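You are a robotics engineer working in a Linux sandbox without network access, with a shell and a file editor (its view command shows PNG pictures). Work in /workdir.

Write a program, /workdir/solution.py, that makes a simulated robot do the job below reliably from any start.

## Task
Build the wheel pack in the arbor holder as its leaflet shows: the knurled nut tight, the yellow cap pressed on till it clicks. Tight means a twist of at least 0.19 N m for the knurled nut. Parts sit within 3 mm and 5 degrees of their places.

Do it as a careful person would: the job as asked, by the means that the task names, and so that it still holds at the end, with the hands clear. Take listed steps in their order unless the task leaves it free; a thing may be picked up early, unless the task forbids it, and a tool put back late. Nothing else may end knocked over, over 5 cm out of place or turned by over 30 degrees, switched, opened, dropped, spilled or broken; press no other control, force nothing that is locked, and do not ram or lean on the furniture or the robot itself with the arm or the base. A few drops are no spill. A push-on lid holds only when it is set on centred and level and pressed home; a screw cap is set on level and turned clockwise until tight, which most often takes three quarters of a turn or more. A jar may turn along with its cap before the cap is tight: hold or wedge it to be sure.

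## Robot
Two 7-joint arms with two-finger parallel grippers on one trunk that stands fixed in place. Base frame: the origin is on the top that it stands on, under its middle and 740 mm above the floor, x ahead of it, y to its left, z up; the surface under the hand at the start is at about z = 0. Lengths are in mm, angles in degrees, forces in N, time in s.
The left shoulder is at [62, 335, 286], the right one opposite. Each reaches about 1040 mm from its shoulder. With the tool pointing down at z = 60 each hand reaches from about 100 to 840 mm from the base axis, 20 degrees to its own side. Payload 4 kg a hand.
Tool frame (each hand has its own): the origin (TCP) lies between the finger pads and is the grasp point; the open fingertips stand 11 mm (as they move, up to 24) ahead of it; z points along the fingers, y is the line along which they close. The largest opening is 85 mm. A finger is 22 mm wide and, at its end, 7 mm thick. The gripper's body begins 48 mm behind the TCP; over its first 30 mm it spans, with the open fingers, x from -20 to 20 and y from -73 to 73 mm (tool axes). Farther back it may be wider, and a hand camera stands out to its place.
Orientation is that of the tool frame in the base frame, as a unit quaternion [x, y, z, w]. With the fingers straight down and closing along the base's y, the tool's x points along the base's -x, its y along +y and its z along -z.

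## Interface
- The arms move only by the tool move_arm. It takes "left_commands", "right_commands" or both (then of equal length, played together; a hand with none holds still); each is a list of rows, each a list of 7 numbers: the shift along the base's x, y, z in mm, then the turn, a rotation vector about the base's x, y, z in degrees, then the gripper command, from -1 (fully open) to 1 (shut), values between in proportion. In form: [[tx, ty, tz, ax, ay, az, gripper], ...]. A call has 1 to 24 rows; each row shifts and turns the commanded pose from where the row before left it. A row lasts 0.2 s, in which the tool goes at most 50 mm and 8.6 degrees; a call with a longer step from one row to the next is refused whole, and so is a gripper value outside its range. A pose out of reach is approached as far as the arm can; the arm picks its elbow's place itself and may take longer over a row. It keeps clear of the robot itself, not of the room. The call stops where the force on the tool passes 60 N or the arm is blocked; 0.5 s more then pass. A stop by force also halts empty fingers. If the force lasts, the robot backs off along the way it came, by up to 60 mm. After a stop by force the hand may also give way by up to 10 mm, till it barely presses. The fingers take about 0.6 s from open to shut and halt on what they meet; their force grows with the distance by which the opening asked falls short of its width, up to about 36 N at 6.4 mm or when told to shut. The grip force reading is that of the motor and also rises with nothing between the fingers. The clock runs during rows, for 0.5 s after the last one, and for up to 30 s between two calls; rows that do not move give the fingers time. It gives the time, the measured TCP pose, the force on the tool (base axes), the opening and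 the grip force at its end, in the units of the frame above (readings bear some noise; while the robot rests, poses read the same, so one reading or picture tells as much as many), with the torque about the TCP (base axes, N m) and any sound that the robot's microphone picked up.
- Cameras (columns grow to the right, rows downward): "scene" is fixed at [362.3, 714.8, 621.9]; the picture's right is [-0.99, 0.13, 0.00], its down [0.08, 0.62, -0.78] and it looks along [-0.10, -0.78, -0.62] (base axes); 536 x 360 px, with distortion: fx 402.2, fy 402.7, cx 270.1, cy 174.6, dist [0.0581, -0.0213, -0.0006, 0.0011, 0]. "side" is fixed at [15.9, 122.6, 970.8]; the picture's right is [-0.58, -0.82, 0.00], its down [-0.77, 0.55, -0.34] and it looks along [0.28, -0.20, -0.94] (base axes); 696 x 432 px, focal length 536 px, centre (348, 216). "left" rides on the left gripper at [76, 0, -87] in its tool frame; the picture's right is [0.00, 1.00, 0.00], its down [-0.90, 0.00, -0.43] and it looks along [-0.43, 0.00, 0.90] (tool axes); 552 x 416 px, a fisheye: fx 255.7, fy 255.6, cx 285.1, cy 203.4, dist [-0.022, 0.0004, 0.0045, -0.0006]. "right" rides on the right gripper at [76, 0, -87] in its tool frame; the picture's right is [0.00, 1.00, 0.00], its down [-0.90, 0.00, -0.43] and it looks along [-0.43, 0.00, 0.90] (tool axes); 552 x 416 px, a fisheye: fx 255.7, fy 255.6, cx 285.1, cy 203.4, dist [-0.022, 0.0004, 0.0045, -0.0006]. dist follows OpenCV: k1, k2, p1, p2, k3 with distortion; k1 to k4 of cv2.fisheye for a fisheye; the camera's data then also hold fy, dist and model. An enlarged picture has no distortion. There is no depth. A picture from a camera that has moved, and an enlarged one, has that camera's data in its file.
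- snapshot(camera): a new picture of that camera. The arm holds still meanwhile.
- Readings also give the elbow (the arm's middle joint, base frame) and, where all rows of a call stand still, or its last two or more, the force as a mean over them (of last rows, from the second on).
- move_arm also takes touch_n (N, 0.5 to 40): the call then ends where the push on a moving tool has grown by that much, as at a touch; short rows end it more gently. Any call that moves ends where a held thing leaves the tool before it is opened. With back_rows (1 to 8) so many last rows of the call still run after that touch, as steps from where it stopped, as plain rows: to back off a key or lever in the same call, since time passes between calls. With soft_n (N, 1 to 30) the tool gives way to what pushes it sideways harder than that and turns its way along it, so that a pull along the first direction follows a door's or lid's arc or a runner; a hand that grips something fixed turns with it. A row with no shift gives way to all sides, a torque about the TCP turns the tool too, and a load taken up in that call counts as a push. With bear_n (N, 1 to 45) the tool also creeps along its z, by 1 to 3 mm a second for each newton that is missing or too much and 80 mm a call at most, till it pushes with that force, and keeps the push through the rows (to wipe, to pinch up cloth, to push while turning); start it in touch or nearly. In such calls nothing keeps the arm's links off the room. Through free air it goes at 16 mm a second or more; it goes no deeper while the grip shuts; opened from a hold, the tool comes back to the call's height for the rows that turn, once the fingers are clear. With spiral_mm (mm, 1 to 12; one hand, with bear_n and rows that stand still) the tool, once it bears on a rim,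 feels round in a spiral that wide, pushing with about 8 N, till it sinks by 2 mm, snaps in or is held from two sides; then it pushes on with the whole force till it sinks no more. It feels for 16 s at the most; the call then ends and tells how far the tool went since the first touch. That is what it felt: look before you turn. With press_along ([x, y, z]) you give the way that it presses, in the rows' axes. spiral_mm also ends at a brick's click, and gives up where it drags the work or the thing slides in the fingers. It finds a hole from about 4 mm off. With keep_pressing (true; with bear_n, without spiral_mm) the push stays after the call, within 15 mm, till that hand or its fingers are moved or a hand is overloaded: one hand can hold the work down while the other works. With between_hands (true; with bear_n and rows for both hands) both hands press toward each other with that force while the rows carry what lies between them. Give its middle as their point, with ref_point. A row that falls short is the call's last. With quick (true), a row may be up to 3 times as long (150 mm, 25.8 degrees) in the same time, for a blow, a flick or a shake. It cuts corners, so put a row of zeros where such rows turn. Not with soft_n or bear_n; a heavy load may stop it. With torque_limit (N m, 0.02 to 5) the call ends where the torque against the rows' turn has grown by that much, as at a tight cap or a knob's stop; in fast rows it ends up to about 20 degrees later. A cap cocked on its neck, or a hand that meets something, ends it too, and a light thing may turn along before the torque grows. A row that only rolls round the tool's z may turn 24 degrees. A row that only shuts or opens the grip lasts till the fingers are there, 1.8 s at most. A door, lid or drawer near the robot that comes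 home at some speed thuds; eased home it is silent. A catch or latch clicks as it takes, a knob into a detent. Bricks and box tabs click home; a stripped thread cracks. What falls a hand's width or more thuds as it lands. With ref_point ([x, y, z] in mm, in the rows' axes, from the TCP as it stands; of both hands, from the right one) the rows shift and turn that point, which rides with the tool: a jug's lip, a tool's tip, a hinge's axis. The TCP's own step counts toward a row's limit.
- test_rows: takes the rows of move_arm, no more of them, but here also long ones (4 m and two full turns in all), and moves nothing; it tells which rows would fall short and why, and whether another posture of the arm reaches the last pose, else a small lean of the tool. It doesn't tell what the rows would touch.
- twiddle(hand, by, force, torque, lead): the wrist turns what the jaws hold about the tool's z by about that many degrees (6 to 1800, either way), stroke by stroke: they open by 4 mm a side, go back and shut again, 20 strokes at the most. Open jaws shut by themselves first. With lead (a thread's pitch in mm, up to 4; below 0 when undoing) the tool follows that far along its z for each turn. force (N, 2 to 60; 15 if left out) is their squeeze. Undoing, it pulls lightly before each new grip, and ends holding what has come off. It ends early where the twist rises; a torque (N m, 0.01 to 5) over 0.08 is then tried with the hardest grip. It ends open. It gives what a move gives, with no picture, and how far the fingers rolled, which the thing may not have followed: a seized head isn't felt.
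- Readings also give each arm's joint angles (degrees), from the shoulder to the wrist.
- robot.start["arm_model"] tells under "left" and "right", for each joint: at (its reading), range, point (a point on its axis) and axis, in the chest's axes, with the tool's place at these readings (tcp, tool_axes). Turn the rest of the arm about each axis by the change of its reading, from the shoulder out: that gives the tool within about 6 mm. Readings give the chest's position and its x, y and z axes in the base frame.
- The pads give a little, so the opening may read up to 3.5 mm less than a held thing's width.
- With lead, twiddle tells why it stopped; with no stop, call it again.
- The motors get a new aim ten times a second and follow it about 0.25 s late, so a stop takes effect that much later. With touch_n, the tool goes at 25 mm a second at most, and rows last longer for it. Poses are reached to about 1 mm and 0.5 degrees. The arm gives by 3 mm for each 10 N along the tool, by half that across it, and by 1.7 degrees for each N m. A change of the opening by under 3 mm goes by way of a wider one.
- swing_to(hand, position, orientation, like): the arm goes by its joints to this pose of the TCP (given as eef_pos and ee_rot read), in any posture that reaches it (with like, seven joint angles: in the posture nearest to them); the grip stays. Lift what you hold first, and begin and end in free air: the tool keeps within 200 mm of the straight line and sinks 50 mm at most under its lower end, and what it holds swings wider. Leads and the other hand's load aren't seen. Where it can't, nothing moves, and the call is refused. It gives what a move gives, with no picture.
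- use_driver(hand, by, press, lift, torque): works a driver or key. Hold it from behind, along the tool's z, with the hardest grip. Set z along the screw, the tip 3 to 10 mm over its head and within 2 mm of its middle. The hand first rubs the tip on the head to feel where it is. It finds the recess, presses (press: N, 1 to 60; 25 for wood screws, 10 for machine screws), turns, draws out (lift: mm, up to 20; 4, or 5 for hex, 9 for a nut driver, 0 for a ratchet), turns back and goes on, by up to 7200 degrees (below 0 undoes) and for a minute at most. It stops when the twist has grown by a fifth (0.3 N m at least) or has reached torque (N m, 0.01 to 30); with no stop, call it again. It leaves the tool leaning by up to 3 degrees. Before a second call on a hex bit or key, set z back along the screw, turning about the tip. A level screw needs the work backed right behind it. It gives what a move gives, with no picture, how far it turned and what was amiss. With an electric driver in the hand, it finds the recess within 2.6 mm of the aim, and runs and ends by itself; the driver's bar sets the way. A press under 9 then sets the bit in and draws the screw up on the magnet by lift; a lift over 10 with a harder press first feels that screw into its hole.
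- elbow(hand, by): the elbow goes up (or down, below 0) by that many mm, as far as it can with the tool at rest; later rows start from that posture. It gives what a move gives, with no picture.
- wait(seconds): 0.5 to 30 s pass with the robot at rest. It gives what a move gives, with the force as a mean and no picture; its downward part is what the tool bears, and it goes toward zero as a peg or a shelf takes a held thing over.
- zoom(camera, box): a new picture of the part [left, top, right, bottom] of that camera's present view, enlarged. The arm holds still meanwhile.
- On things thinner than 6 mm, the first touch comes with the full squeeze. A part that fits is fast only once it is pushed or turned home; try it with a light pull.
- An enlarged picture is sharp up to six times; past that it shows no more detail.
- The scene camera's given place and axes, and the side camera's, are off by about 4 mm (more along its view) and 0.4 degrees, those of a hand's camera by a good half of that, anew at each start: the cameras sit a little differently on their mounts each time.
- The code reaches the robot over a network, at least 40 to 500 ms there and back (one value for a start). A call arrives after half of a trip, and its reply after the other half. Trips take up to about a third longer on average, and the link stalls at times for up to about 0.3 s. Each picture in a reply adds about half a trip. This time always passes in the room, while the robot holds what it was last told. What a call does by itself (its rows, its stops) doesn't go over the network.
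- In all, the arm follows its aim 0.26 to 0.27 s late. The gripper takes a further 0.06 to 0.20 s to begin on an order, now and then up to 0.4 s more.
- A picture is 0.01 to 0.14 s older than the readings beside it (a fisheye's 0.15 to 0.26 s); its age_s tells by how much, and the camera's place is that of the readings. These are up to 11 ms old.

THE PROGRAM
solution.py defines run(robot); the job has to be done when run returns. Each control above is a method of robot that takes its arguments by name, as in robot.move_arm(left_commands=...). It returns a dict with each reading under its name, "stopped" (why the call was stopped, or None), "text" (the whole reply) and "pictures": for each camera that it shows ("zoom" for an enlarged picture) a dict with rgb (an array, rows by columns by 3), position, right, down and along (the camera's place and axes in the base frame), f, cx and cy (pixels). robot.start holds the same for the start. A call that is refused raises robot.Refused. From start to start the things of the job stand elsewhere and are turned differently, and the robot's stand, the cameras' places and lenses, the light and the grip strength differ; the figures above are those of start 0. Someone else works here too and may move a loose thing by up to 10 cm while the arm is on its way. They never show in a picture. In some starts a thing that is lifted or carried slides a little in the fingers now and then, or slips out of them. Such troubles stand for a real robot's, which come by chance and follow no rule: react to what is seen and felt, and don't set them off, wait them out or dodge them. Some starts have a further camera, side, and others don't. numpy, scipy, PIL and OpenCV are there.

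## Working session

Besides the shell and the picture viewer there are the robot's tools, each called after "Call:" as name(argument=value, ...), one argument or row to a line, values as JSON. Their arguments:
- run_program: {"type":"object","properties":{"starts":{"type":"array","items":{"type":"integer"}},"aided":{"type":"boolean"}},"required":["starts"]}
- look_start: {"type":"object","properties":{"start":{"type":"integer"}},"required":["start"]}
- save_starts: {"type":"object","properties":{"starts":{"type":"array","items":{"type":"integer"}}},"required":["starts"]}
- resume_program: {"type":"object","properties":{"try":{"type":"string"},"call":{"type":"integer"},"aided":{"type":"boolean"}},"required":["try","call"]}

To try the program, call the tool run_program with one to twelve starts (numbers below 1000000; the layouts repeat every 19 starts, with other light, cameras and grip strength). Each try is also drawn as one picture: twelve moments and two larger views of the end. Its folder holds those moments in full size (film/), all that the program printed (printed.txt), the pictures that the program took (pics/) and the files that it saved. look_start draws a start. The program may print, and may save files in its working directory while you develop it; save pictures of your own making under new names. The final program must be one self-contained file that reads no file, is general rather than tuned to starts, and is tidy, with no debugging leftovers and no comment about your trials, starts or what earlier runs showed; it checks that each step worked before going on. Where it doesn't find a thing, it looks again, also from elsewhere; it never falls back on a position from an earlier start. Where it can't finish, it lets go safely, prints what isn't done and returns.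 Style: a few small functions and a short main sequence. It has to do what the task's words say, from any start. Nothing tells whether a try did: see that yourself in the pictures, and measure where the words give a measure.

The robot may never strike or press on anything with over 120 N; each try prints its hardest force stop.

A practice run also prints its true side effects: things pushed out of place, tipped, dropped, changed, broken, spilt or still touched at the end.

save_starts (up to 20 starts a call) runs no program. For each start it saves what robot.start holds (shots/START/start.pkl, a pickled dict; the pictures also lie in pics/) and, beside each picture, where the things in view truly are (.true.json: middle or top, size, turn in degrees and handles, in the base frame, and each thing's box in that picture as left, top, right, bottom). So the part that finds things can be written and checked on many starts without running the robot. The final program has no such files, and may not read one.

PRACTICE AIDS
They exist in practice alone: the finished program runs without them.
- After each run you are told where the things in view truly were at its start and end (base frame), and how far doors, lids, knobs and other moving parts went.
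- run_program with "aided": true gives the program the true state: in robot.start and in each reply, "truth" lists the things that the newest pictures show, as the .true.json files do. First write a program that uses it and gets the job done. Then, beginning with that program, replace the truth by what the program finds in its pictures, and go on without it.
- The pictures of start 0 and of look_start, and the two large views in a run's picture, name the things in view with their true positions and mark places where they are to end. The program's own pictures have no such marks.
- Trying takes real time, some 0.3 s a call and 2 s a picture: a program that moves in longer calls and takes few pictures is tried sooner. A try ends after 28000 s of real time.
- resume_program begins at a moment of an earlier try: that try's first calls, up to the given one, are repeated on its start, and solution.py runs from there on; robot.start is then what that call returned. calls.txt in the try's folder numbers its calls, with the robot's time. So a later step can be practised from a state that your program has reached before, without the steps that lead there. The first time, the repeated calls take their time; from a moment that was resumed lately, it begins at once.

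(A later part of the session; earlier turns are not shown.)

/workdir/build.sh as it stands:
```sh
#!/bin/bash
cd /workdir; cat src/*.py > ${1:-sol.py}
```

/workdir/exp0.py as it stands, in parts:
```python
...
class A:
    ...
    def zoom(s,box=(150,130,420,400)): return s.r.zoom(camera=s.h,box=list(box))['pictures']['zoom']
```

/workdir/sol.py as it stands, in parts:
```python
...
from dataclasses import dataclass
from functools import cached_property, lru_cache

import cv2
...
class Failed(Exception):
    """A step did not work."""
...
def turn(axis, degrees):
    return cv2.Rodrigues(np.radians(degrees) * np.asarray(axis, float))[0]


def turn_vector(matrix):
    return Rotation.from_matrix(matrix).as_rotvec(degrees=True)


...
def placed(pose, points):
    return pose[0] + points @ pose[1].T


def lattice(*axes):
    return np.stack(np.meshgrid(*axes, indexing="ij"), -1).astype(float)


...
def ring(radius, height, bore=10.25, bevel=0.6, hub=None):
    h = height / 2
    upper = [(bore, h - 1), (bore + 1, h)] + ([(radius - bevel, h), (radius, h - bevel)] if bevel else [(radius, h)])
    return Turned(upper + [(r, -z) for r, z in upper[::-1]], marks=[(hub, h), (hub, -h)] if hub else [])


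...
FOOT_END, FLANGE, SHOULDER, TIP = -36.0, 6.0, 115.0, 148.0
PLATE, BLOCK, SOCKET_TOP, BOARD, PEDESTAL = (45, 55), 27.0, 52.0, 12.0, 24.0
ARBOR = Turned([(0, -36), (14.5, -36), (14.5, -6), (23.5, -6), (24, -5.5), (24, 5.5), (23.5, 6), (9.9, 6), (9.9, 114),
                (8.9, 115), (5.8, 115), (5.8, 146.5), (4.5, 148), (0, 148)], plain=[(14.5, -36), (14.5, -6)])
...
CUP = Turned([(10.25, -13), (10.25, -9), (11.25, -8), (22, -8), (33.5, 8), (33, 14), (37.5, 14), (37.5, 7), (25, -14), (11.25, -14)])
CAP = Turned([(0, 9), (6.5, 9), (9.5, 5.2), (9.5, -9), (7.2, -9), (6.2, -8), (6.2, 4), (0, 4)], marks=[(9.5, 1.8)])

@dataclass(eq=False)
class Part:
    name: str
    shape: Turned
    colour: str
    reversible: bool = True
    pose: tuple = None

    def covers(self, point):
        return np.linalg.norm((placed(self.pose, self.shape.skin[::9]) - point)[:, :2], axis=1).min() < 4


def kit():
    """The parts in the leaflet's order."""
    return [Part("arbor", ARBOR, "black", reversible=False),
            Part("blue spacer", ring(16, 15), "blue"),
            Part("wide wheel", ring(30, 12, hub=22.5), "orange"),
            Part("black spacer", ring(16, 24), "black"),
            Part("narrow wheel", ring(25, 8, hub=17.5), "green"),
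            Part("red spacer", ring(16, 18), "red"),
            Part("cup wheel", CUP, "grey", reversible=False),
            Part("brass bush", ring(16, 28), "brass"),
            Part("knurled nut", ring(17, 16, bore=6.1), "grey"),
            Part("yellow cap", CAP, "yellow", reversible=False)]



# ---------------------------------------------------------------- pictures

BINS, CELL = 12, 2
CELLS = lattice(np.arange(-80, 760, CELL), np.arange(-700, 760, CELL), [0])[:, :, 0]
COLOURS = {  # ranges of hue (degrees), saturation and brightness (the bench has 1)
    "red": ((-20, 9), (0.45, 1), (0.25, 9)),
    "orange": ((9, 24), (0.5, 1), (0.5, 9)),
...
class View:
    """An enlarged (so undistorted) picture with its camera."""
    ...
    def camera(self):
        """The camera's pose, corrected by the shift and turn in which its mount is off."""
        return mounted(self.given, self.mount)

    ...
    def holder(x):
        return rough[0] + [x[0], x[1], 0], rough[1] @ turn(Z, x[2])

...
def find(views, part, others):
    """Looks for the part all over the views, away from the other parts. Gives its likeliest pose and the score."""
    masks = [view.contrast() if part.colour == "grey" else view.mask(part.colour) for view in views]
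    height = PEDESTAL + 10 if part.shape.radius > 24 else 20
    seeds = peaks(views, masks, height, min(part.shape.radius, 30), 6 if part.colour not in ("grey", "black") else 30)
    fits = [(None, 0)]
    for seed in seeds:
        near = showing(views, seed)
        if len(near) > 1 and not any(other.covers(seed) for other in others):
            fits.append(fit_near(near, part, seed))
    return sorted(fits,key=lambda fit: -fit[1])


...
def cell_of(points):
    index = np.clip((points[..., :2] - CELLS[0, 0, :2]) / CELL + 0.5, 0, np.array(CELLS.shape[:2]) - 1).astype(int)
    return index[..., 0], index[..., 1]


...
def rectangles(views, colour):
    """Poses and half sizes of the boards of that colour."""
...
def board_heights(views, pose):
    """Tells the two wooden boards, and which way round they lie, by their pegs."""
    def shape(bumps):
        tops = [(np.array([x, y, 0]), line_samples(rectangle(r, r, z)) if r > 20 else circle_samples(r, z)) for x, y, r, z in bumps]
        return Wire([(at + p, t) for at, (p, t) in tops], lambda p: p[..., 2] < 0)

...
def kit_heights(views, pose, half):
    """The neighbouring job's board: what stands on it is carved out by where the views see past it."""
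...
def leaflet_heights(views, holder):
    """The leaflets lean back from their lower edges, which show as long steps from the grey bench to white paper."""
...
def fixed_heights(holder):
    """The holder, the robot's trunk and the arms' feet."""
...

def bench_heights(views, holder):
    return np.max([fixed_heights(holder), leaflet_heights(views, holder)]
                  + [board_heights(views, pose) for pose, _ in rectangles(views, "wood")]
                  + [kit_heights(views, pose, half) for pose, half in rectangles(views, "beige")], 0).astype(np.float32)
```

```bash
cd /workdir && python3 - <<'E'
s=open('src/10_head.py').read()
s=s.replace('''def lattice(''','''def compose(outer, inner):
    return placed(outer, inner[0]), outer[1] @ inner[1]


def inverse(pose):
    return -pose[0] @ pose[1], pose[1].T


def shifted(pose, by):
    return pose[0] + by, pose[1]


def lattice(''')
s=s.replace('from functools import cached_property, lru_cache','from functools import cached_property, lru_cache\nfrom itertools import product')
open('src/10_head.py','w').write(s)

s=open('src/20_shapes.py').read()
a=s.index('@dataclass(eq=False)')
s=s[:a]+'''@dataclass(eq=False)
class Part:
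    name: str
    shape: Turned
    colour: str
    band: tuple  # radius, lower and upper end of the cylinder on which the fingers may press
    seat: float  # the height of its origin in the finished pack
    reversible: bool = True
    pose: tuple = None
    fitted: bool = False

    def covers(self, point):
        return np.linalg.norm((placed(self.pose, self.shape.skin[::9]) - point)[:, :2], axis=1).min() < 4


def kit():
    """The parts in the leaflet's order."""
    def plain(name, colour, radius, height, floor, **details):
        return Part(name, ring(radius, height, **details), colour, (radius, -height / 2, height / 2), floor + height / 2)

    return [Part("arbor", ARBOR, "black", (9.9, FLANGE, SHOULDER), SOCKET_TOP + FLANGE, reversible=False),
            plain("blue spacer", "blue", 16, 15, 64),
            plain("wide wheel", "orange", 30, 12, 79, hub=22.5),
            plain("black spacer", "black", 16, 24, 91),
            plain("narrow wheel", "green", 25, 8, 115, hub=17.5),
            plain("red spacer", "red", 16, 18, 123),
            Part("cup wheel", CUP, "grey", (37.5, 6, 14), 155, reversible=False),
            plain("brass bush", "brass", 16, 28, 147),
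            plain("knurled nut", "grey", 17, 16, 175, bore=6.1),
            Part("yellow cap", CAP, "yellow", (9.5, -9, 5), 202, reversible=False)]


'''
open('src/20_shapes.py','w').write(s)

s=open('src/40_finding.py').read()
s=s.replace("    return sorted(fits,key=lambda fit: -fit[1])","    return max(fits, key=lambda fit: fit[1])")
open('src/40_finding.py','w').write(s)

s=open('src/45_bench.py').read()
a=s.index('def bench_heights')
s=s[:a]+'''def part_heights(parts):
    heights = np.zeros(CELLS.shape[:2], np.float32)
    for part in parts:
        points = placed(part.pose, part.shape.skin)
        np.maximum.at(heights, cell_of(points), points[:, 2])
    return heights


def bench_heights(views, holder, parts):
    """The heights of all that stands on the bench, but for the parts."""
    under_parts = ndimage.binary_dilation(part_heights(parts) > 0, iterations=3)
    kits = [kit_heights(views, pose, half) for pose, half in rectangles(views, "beige")]
    return np.max([fixed_heights(holder), leaflet_heights(views, holder)]
                  + [board_heights(views, pose) for pose, _ in rectangles(views, "wood")]
                  + [np.where(under_parts, np.minimum(heights, BOARD), heights) for heights in kits], 0).astype(np.float32)


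'''
open('src/45_bench.py','w').write(s)
E
cat > src/50_arm.py <<'E'
# ---------------------------------------------------------------- the arms

UPPER_ARM, FOREARM, HAND = 420.8, 314.3, 309.5
JOINT_RANGES = np.array([(-175, 175), (-126, 126), (-175, 175), (2, 145), (-175, 175), (-117, 117), (-175, 175)])
JOINT_SIGNS = {"left": np.array([-1, 1, 1, 1, 1, 1, 1]), "right": np.array([1, 1, -1, 1, -1, 1, -1])}
CAMERA, PALM, OPEN = np.array([76, 0, -87.0]), -48.0, 85.0


def tool(azimuth, lean=0):
    """The axes of a tool that points down, its camera to that azimuth, and then leans so that the camera rises."""
    return turn(Z, azimuth - 180) @ turn(Y, 180 + lean)


def tip_depth(width):
    """How far the fingertips stand ahead of the TCP at this opening."""
    return np.sqrt(57 ** 2 - (width / 2 - 5.5) ** 2) - 32.4


def hand_boxes(width):
    """The hand at this opening as boxes, each with its ranges of x, |y| and z."""
    inner, tip = width / 2, tip_depth(width)
    return np.array([[(-11, 11), (inner, inner + 7), (tip - 6, tip)],
                     [(-11, 11), (inner, inner + 13), (tip - 40, tip - 6)],
                     [(-20, 20), (inner, inner + 34), (PALM, tip - 39)],
                     [(-21, 21), (inner, 66), (PALM, -34)],
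                     [(-22, 22), (0, max(66, inner + 33)), (-100, PALM)],
                     [(-59, 100), (0, 21), (-121, -82)],
                     [(30, 82), (0, 48), (-167, -140)],
                     [(-40, 40), (0, 40), (-260, -100)]])


@lru_cache(maxsize=100)
def hand_skin(width):
    """Points all over the hand at this opening."""
    points = []
    for k, box in enumerate(hand_boxes(width)):
        step = 4 if k < 2 else 10
        grid = lattice(*(np.linspace(a, b, 2 + int((b - a) / step)) for a, b in box)).reshape(-1, 3)
        points.append(grid[np.isclose(grid[..., None], box).any((1, 2))])
    points = np.vstack(points)
    return np.vstack([points, points * [1, -1, 1]])


def in_hand(points, width, margin):
    """Whether any of the points (tool frame) lies in the hand. The margin does not apply toward the pads."""
    boxes = hand_boxes(width) + [(-margin, margin), (0, margin), (-margin, margin)]
    boxes[:4, 1, 0] += 0.5
    points = np.c_[points[:, 0], np.abs(points[:, 1]), points[:, 2]][:, None]
    return ((points >= boxes[..., 0]) & (points <= boxes[..., 1])).all(-1).any()


def white_of(picture):
    pixels = picture["rgb"][::4, ::4].reshape(-1, 3).astype(float)
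    grey = pixels[(np.ptp(pixels, axis=1) < 0.25 * pixels.max(1)) & (pixels.max(1) > 60)]
    return np.median(grey / grey[:, 1:2], 0)


class Arm:
    """One arm with its hand and camera."""

    def __init__(self, robot, side):
        self.robot, self.side, self.reading = robot, side, robot.start
        self.outward = Y if side == "left" else -Y
        self.shoulder = np.array([60, 0, 285.8]) + 330 * self.outward
        self.lens = robot.start["pictures"][side]
        axes = np.stack([self.lens[k] for k in ("right", "down", "along")], 1)
        self.camera = compose(inverse(self.pose), (np.array(self.lens["position"]), axes))
        self.white, self.mount = white_of(self.lens), np.zeros(6)
        self.opening = OPEN
        self.holder = None  # the holder's pose as this arm measures it
        self.part, self.hold = None, None  # the part in the hand, and its pose in the tool frame

    def read(self, name):
        return np.array(self.reading[f"{self.side}_{name}"], float)

    @property
    def pose(self):
        return self.read("eef_pos"), Rotation.from_quat(self.read("ee_rot")).as_matrix()

    @property
    def joints(self):
        return self.read("joint angles") * JOINT_SIGNS[self.side]

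    def solve(self, pose):
        """The joint angles for this pose with the elbow up, or None."""
        reach = pose[0] - HAND * pose[1][:, 2] - self.shoulder
        d = np.linalg.norm(reach)
        if not 250 < d < 730:
            return None
        q1 = np.degrees(np.arctan2(reach[1], reach[0]))
        q2 = np.degrees(np.arccos(reach[2] / d) - np.arccos((UPPER_ARM ** 2 + d * d - FOREARM ** 2) / (2 * UPPER_ARM * d)))
        q4 = np.degrees(np.arccos((d * d - UPPER_ARM ** 2 - FOREARM ** 2) / (2 * UPPER_ARM * FOREARM)))
        m = (turn(Z, q1) @ turn(Y, q2 + q4)).T @ pose[1]
        wrist = np.degrees([np.arctan2(m[1, 2], m[0, 2]), np.arccos(np.clip(m[2, 2], -1, 1)), np.arctan2(-m[2, 1], m[2, 0])])
        if abs(wrist[0]) > 115:
            wrist = (wrist * [1, -1, 1] + [360, 180, 360]) % 360 - 180
        return np.r_[q1, q2, 0, q4, wrist]

    def chain(self, joints):
        """The elbow, the wrist and the tool's pose at these joint angles."""
        upper = turn(Z, joints[0]) @ turn(Y, joints[1])
        fore = upper @ turn(Z, joints[2]) @ turn(Y, joints[3])
        hand = fore @ turn(Z, joints[4]) @ turn(Y, joints[5]) @ turn(Z, joints[6] + 180)
        elbow = self.shoulder + UPPER_ARM * upper[:, 2]
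        wrist = elbow + FOREARM * fore[:, 2]
        return elbow, wrist, (wrist + HAND * hand[:, 2], hand)

    def call(self, control, **arguments):
        """Calls one of the robot's controls for this hand. Gives why it stopped, if it did."""
        if control != "move_arm":
            arguments["hand"] = self.side
        try:
            self.reading = getattr(self.robot, control)(**arguments)
        except self.robot.Refused as refusal:
            raise Failed(f"{control} was refused: {refusal}")
        return self.reading["stopped"]

    def play(self, rows, **options):
        """Plays rows of shifts and turns with the grip as it is."""
        grip = float(np.clip(1 - 2 * self.opening / OPEN, -1, 1))
        return self.call("move_arm", **{f"{self.side}_commands": [[*map(float, row), grip] for row in rows]}, **options)

    def move(self, pose, step=30.0, **options):
        """Goes straight to the pose. Gives why it stopped, if it did."""
        while True:
            now = self.pose
            way = np.r_[pose[0] - now[0], turn_vector(pose[1] @ now[1].T)]
            count = int(max(np.linalg.norm(way[:3]) / step, np.linalg.norm(way[3:]) / 6)) + 1
            stopped = self.play([way / count] * min(count, 24), **options)
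            if stopped or count <= 24 or np.linalg.norm(self.pose[0] - now[0]) < 1:
                return stopped

    def settle(self, pose, **options):
        """Goes to the pose, and corrects what is left over."""
        for _ in range(4):
            stopped = self.move(pose, **options)
            if stopped or (np.linalg.norm(self.pose[0] - pose[0]) < 0.35 and np.linalg.norm(turn_vector(pose[1] @ self.pose[1].T)) < 0.3):
                return stopped

    def grip(self, opening):
        self.opening = min(opening, OPEN)
        self.play([np.zeros(6)] * 3)

    def swing(self, joints, pose):
        self.call("swing_to", position=pose[0].tolist(), orientation=Rotation.from_matrix(pose[1]).as_quat().tolist(),
                  like=(joints * JOINT_SIGNS[self.side]).tolist())
        if self.reading["stopped"]:
            raise Failed(f"the {self.side} arm was stopped on its way")

    def rest(self, seconds=0.5):
        self.reading = self.robot.wait(seconds=seconds)

    def view(self, point, radius):
        """An enlarged picture of what lies within the radius around the point."""
        self.rest()
        x, y, z = placed(inverse(compose(self.pose, self.camera)), point)
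        off = np.hypot(x, y) + 1e-6
        half = min(self.lens["f"] * np.arctan(radius / np.hypot(off, z)), 200)
        middle = self.lens["f"] * np.arctan2(off, z) * np.array([x, y]) / off + (self.lens["cx"], self.lens["cy"])
        middle = np.clip(middle, half + 1, np.array(self.lens["rgb"].shape[1::-1]) - half - 1)
        reply = self.robot.zoom(camera=self.side, box=np.r_[middle - half, middle + half].tolist())
        return View(reply["pictures"]["zoom"], self.white, self.mount)

    def load(self):
        """Points all over the hand and the part in it (tool frame)."""
        if self.part is None:
            return hand_skin(self.opening)
        return np.vstack([hand_skin(2 * self.part.band[0]), placed(self.hold, self.part.shape.skin[::5])])


E
cat > src/60_plan.py <<'E'
# ---------------------------------------------------------------- planning

WALL, BACK, SHELF = -525, 375, (250, 370)  # the work place, from the holder: right wall, back wall, shelf's edge and height
GAPS = ((10, 3, 0), (6, 2.5, 1), (4, 2, 3), (2, 1.5, 7))  # room beside the hand, room under it, and what so little costs
HOVER, OVER_ARBOR = 40.0, 240.0


def grown(heights, gap):
    return cv2.dilate(heights, cv2.getStructuringElement(cv2.MORPH_ELLIPSE, (2 * (gap // CELL) + 1,) * 2))


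class Room:
    """What the arms have to keep clear of: the heights of the things on the bench, the walls and the shelf."""

    def __init__(self, heights, holder):
        self.heights, self.holder = heights, holder
        self.near = [grown(heights, gap) + under for gap, under, _ in GAPS]
        self.far = grown(heights, 20)

    def crowding(self, points):
        """The cost of the little room that there is around these points."""
        cells = cell_of(points)
        return next((cost for heights, (_, _, cost) in zip(self.near, GAPS) if (heights[cells] < points[:, 2]).all()), np.inf)

    def space(self, points):
        """How far the points stay from the walls and the shelf."""
        x, y, z = (points - self.holder[0]).T
        return min((y - WALL).min(), (BACK - x).min(), np.maximum(SHELF[0] - x, SHELF[1] - z).min())

    def arm_space(self, arm, joints):
        """How far the arm and its hand stay from the walls, the shelf and the other arm's parking place."""
        elbow, wrist, pose = arm.chain(joints)
        links = np.vstack([np.linspace(elbow, wrist, 6), np.linspace(wrist, pose[0], 6)[:3]])
        hand = placed(pose, hand_skin(OPEN)[::7])
        other = arm.shoulder * [1.8, -1, 0]
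        return min(self.space(links) - 55, self.space(hand), np.linalg.norm((links - other)[:, :2], axis=1).min() - 170,
                   np.linalg.norm((hand - other)[hand[:, 2] > 200, :2], axis=1).min(initial=999) - 115,
                   (links[:, 2] - self.far[cell_of(links)]).min() - 55)

    def headroom(self, pose, load):
        points = placed(pose, load)
        return (points[:, 2] - self.far[cell_of(points)]).min()


def joint_margin(joints):
    return np.minimum(joints - JOINT_RANGES[:, 0], JOINT_RANGES[:, 1] - joints).min()


def strain(room, arm, poses):
    """The cost of the arm's postures on a straight way through these poses."""
    joints = [arm.solve(pose) for pose in poses]
    if any(q is None for q in joints) or np.abs(np.diff(joints, axis=0)).max(initial=0) > 45:
        return np.inf
    margin = min(min(joint_margin(q), abs(q[5]) - 5) for q in joints)
    space = min(room.arm_space(arm, q) for q in (joints[0], joints[-1])) if margin > 5 else 0
    if space < 12:
        return np.inf
    return 0.1 * max(25 - margin, 0) + 0.05 * max(40 - space, 0) + 0.01 * abs(joints[0][4]) + 0.02 * max(55 - joints[0][3], 0)


def raised(pose, load, level=OVER_ARBOR):
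    """The pose, lifted till the load's lowest point is at that level."""
    return shifted(pose, Z * max(level - placed(pose, load)[:, 2].min(), 0))


def column(low, high):
    return [shifted(low, k * (high[0] - low[0])) for k in (0, 1 / 3, 2 / 3, 1)]


def routes(arm, goal):
    """Ways through the air, as lists of joint angles: direct, lifted at the ends, or by a hub."""
    start, end = arm.joints, arm.solve(goal)
    yield [start, end]
    for lift in (50, 100):
        first, last = arm.solve(shifted(arm.pose, lift * Z)), arm.solve(shifted(goal, lift * Z))
        yield [start, first, last, end]
    for x, y, z in product((300, 200), (100, 250), (330, 420)):
        hub = arm.solve((np.array([x, 0, z]) + y * arm.outward, tool(0)))
        for first, last in ((end, end), (start, start), (start, end)):
            yield [start, np.r_[hub[:6], first[6]], np.r_[hub[:6], last[6]], end]


def travel(room, arm, goal):
    """Swings the arm through free air to the pose."""
    if arm.solve(goal) is None:
        raise Failed(f"the {arm.side} arm does not reach that far")
    load = arm.load()[::3]

    def clearance(joints):
        return min(room.arm_space(arm, joints), room.headroom(arm.chain(joints)[2], load))

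    def steps(route, size):
        return [q for a, b in zip(route, route[1:]) for q in np.linspace(a, b, 2 + int(np.abs(b - a).max() / size))[1:]]

    needed = min(20, clearance(arm.joints) - 3, clearance(arm.solve(goal)) - 3)
    for route in routes(arm, goal):
        if all(q is not None and joint_margin(q) > 0 for q in route[1:]) and all(clearance(q) > needed for q in steps(route, 4)):
            for joints in steps(route, 50)[:-1]:
                if np.abs(joints - arm.joints).max() > 2:
                    arm.swing(joints, arm.chain(joints)[2])
            return arm.swing(route[-1], goal)
    raise Failed(f"the {arm.side} arm finds no free way")


@dataclass(eq=False)
class Grasp:
    """A way to hold a part: the tool's pose in the part's frame, and the opening with which the fingers come."""
    pose: tuple
    opening: float
    cost: float


def grasps(part, leans):
    radius, low, high = part.band
    tip, line = tip_depth(2 * radius), np.outer(np.arange(low + 0.25, high, 0.5), Z)
    heights = (26, 34, 44, 60, 92, 100) if part.shape is ARBOR else np.arange(high + 3, low, -3)[:7]
    for lean, height, depth, gap in product(leans, heights, (3, 9), (6, 3.5)):
        axes, opening = tool(0, lean), min(2 * (radius + gap), OPEN)
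        pose = height * Z + (depth - tip) * axes[:, 2], axes
        x, _, z = placed(inverse(pose), line).T
        contact = 0.5 * ((np.abs(x) < 10) & (z < tip - 1) & (z > tip - 36)).sum()
        skin = placed(inverse(pose), part.shape.skin[::3])
        if contact >= 4.5 and not in_hand(skin, 2 * radius, 3) and not in_hand(skin, opening, 3):
            weak = 0.4 * max(min(10, high - low - 1) - contact, 0) + 0.04 * max(18 - contact, 0)
            yield Grasp(pose, opening, weak + 0.01 * abs(lean) + (lean < 0) + (gap < 6) * 2 + (depth < 9) * abs(lean) / 60)


def fall(part, hold, stack):
    """How far over its seat the part is when the hand has come as near to the stack (points) as it may."""
    width = 2 * part.band[0]
    for height in np.arange(0, 160, 4.0):
        points = placed(hold, stack - (part.seat + height) * Z)
        if not in_hand(points, width, 3) and not in_hand(points, width + 8, 3):
            return height
    return np.inf


def placing(room, arm, part, hold, targets):
    """Of the part's target poses the one that suits the arm best: its cost, and the tool's pose there."""
    width, best = 2 * part.band[0], (np.inf, None)
    load = np.vstack([hand_skin(width)[::7], placed(hold, part.shape.skin[::23])])
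    for target in targets:
        pose = compose(target, inverse(hold))
        if pose[1][2, 2] < 0.1:
            cost = strain(room, arm, column(pose, raised(pose, load, carrying_level(part))))
            if cost < best[0]:
                cost += room.crowding(placed(pose, np.vstack([hand_skin(width), hand_skin(min(width + 8, OPEN))])))
                best = min(best, (cost, pose), key=lambda choice: choice[0])
    return best


def carrying_level(part):
    return 160.0 if part.shape is ARBOR else OVER_ARBOR


@dataclass(eq=False)
class Plan:
    arm: Arm
    grasp: Grasp
    pose: tuple  # of the tool as it grips
    cost: float

    @property
    def hover(self):
        return shifted(self.pose, -HOVER * self.pose[1][:, 2])

    def resembles(self, other):
        return np.linalg.norm(self.pose[0] - other.pose[0]) < 10 and np.linalg.norm(turn_vector(self.pose[1] @ other.pose[1].T)) < 25


def ways_to_grip(part, leans):
    """All grasps from all sides, the likeliest first: cost, grasp, the tool's pose and the part's pose in the tool."""
    centre, axes = part.pose
    sides = [axes @ turn(X, flip) @ turn(Z, azimuth) for flip in ((0, 180) if part.reversible else (0,)) for azimuth in range(0, 360, 10)]
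    ways = []
    for grasp, side in product(grasps(part, leans), sides):
        pose = compose((centre, side), grasp.pose)
        tilt = np.degrees(np.arccos(np.clip(-pose[1][2, 2], -1, 1)))
        lever = np.linalg.norm((pose[0] + 12 * pose[1][:, 2] - placed(part.pose, 23 * Z))[:2]) if part.shape is ARBOR else 0
        if tilt < 72:
            ways.append((grasp.cost + 0.02 * tilt + 3 * abs(pose[1][2, 1]) ** 2 + 0.1 * max(lever - 8, 0), grasp, pose))
    return sorted(ways, key=lambda way: way[0])


def plan_grip(room, arms, part, leans, onward, failed):
    """The cheapest plan to pick the part up. onward(arm, grasp, hold) gives the cost of what is to follow."""
    width, best = 2 * part.band[0], None
    for cost, grasp, pose in ways_to_grip(part, leans):
        if best and cost > best.cost:
            break
        plan, fingers = Plan(None, grasp, pose, cost), hand_skin(grasp.opening)
        cost += max(room.crowding(placed(pose, hand_skin(width))), room.crowding(placed(pose, fingers)))
        if cost >= (best.cost if best else np.inf) or any(plan.resembles(other) for other in failed):
            continue
        cost += max(room.crowding(placed(shifted(pose, -back * pose[1][:, 2]), fingers)) for back in (15, HOVER)) / 2
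        hold = compose(inverse(pose), part.pose)
        load = np.vstack([fingers[::7], placed(hold, part.shape.skin[::23])])
        for arm in arms:
            total = cost + 0.5 * (arm is not arms[0]) + strain(room, arm, column(pose, raised(pose, load, carrying_level(part))))
            if total < (best.cost if best else np.inf) and strain(room, arm, column(plan.hover, raised(plan.hover, fingers))) < np.inf:
                total += onward(arm, grasp, hold)
                if total < (best.cost if best else np.inf):
                    best = Plan(arm, grasp, pose, total)
    return best


E
./build.sh; cat > t17.py <<'E'
from sol import *
import pickle
log,th=pickle.load(open('data/19.pkl','rb'))
class Rb: start=log[0][1]
for h in('left','right'):
    a=Arm(Rb,h);print(a.chain(a.joints)[2][0].round(1),a.pose[0],turn_vector(a.chain(a.joints)[2][1]@a.pose[1].T).round(1),a.camera[0].round(1))
    for p in [(np.array([330,100,300.]),tool(20,30)),(np.array([430,-100,100.]),tool(120,-50))]:
        q=a.solve(p);print(q.round(),np.abs(a.chain(q)[2][0]-p[0]).max(),np.abs(a.chain(q)[2][1]-p[1]).max())
print(len(hand_skin(40.)),len(ARBOR.skin),len(CUP.skin))
E
python3 t17.py
```

```text
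[439.8 151.3 272.8] [434.  151.7 275. ] [ 0.  0. -0.] [ 75.4   1.1 -86.1]
[ -66.    4.    0.  112.   33.   66. -101.] 1.1368683772161603e-13 2.220446049250313e-16
[-42.  40.   0. 128.  22. -39. 174.] 1.1368683772161603e-13 3.885780586188048e-16
[ 496.2 -245.1  310.7] [ 485.7 -244.1  315.3] [-0.   0.  -0.1] [ 76.4   0.2 -87.1]
[ 72.  15.   0.  98. -30.  51.  68.] 8.526512829121202e-14 3.885780586188048e-16
[ 60.  50.   0.  95. -44.  72. -31.] 1.7053025658242404e-13 6.106226635438361e-16
3312 5924 5723
```

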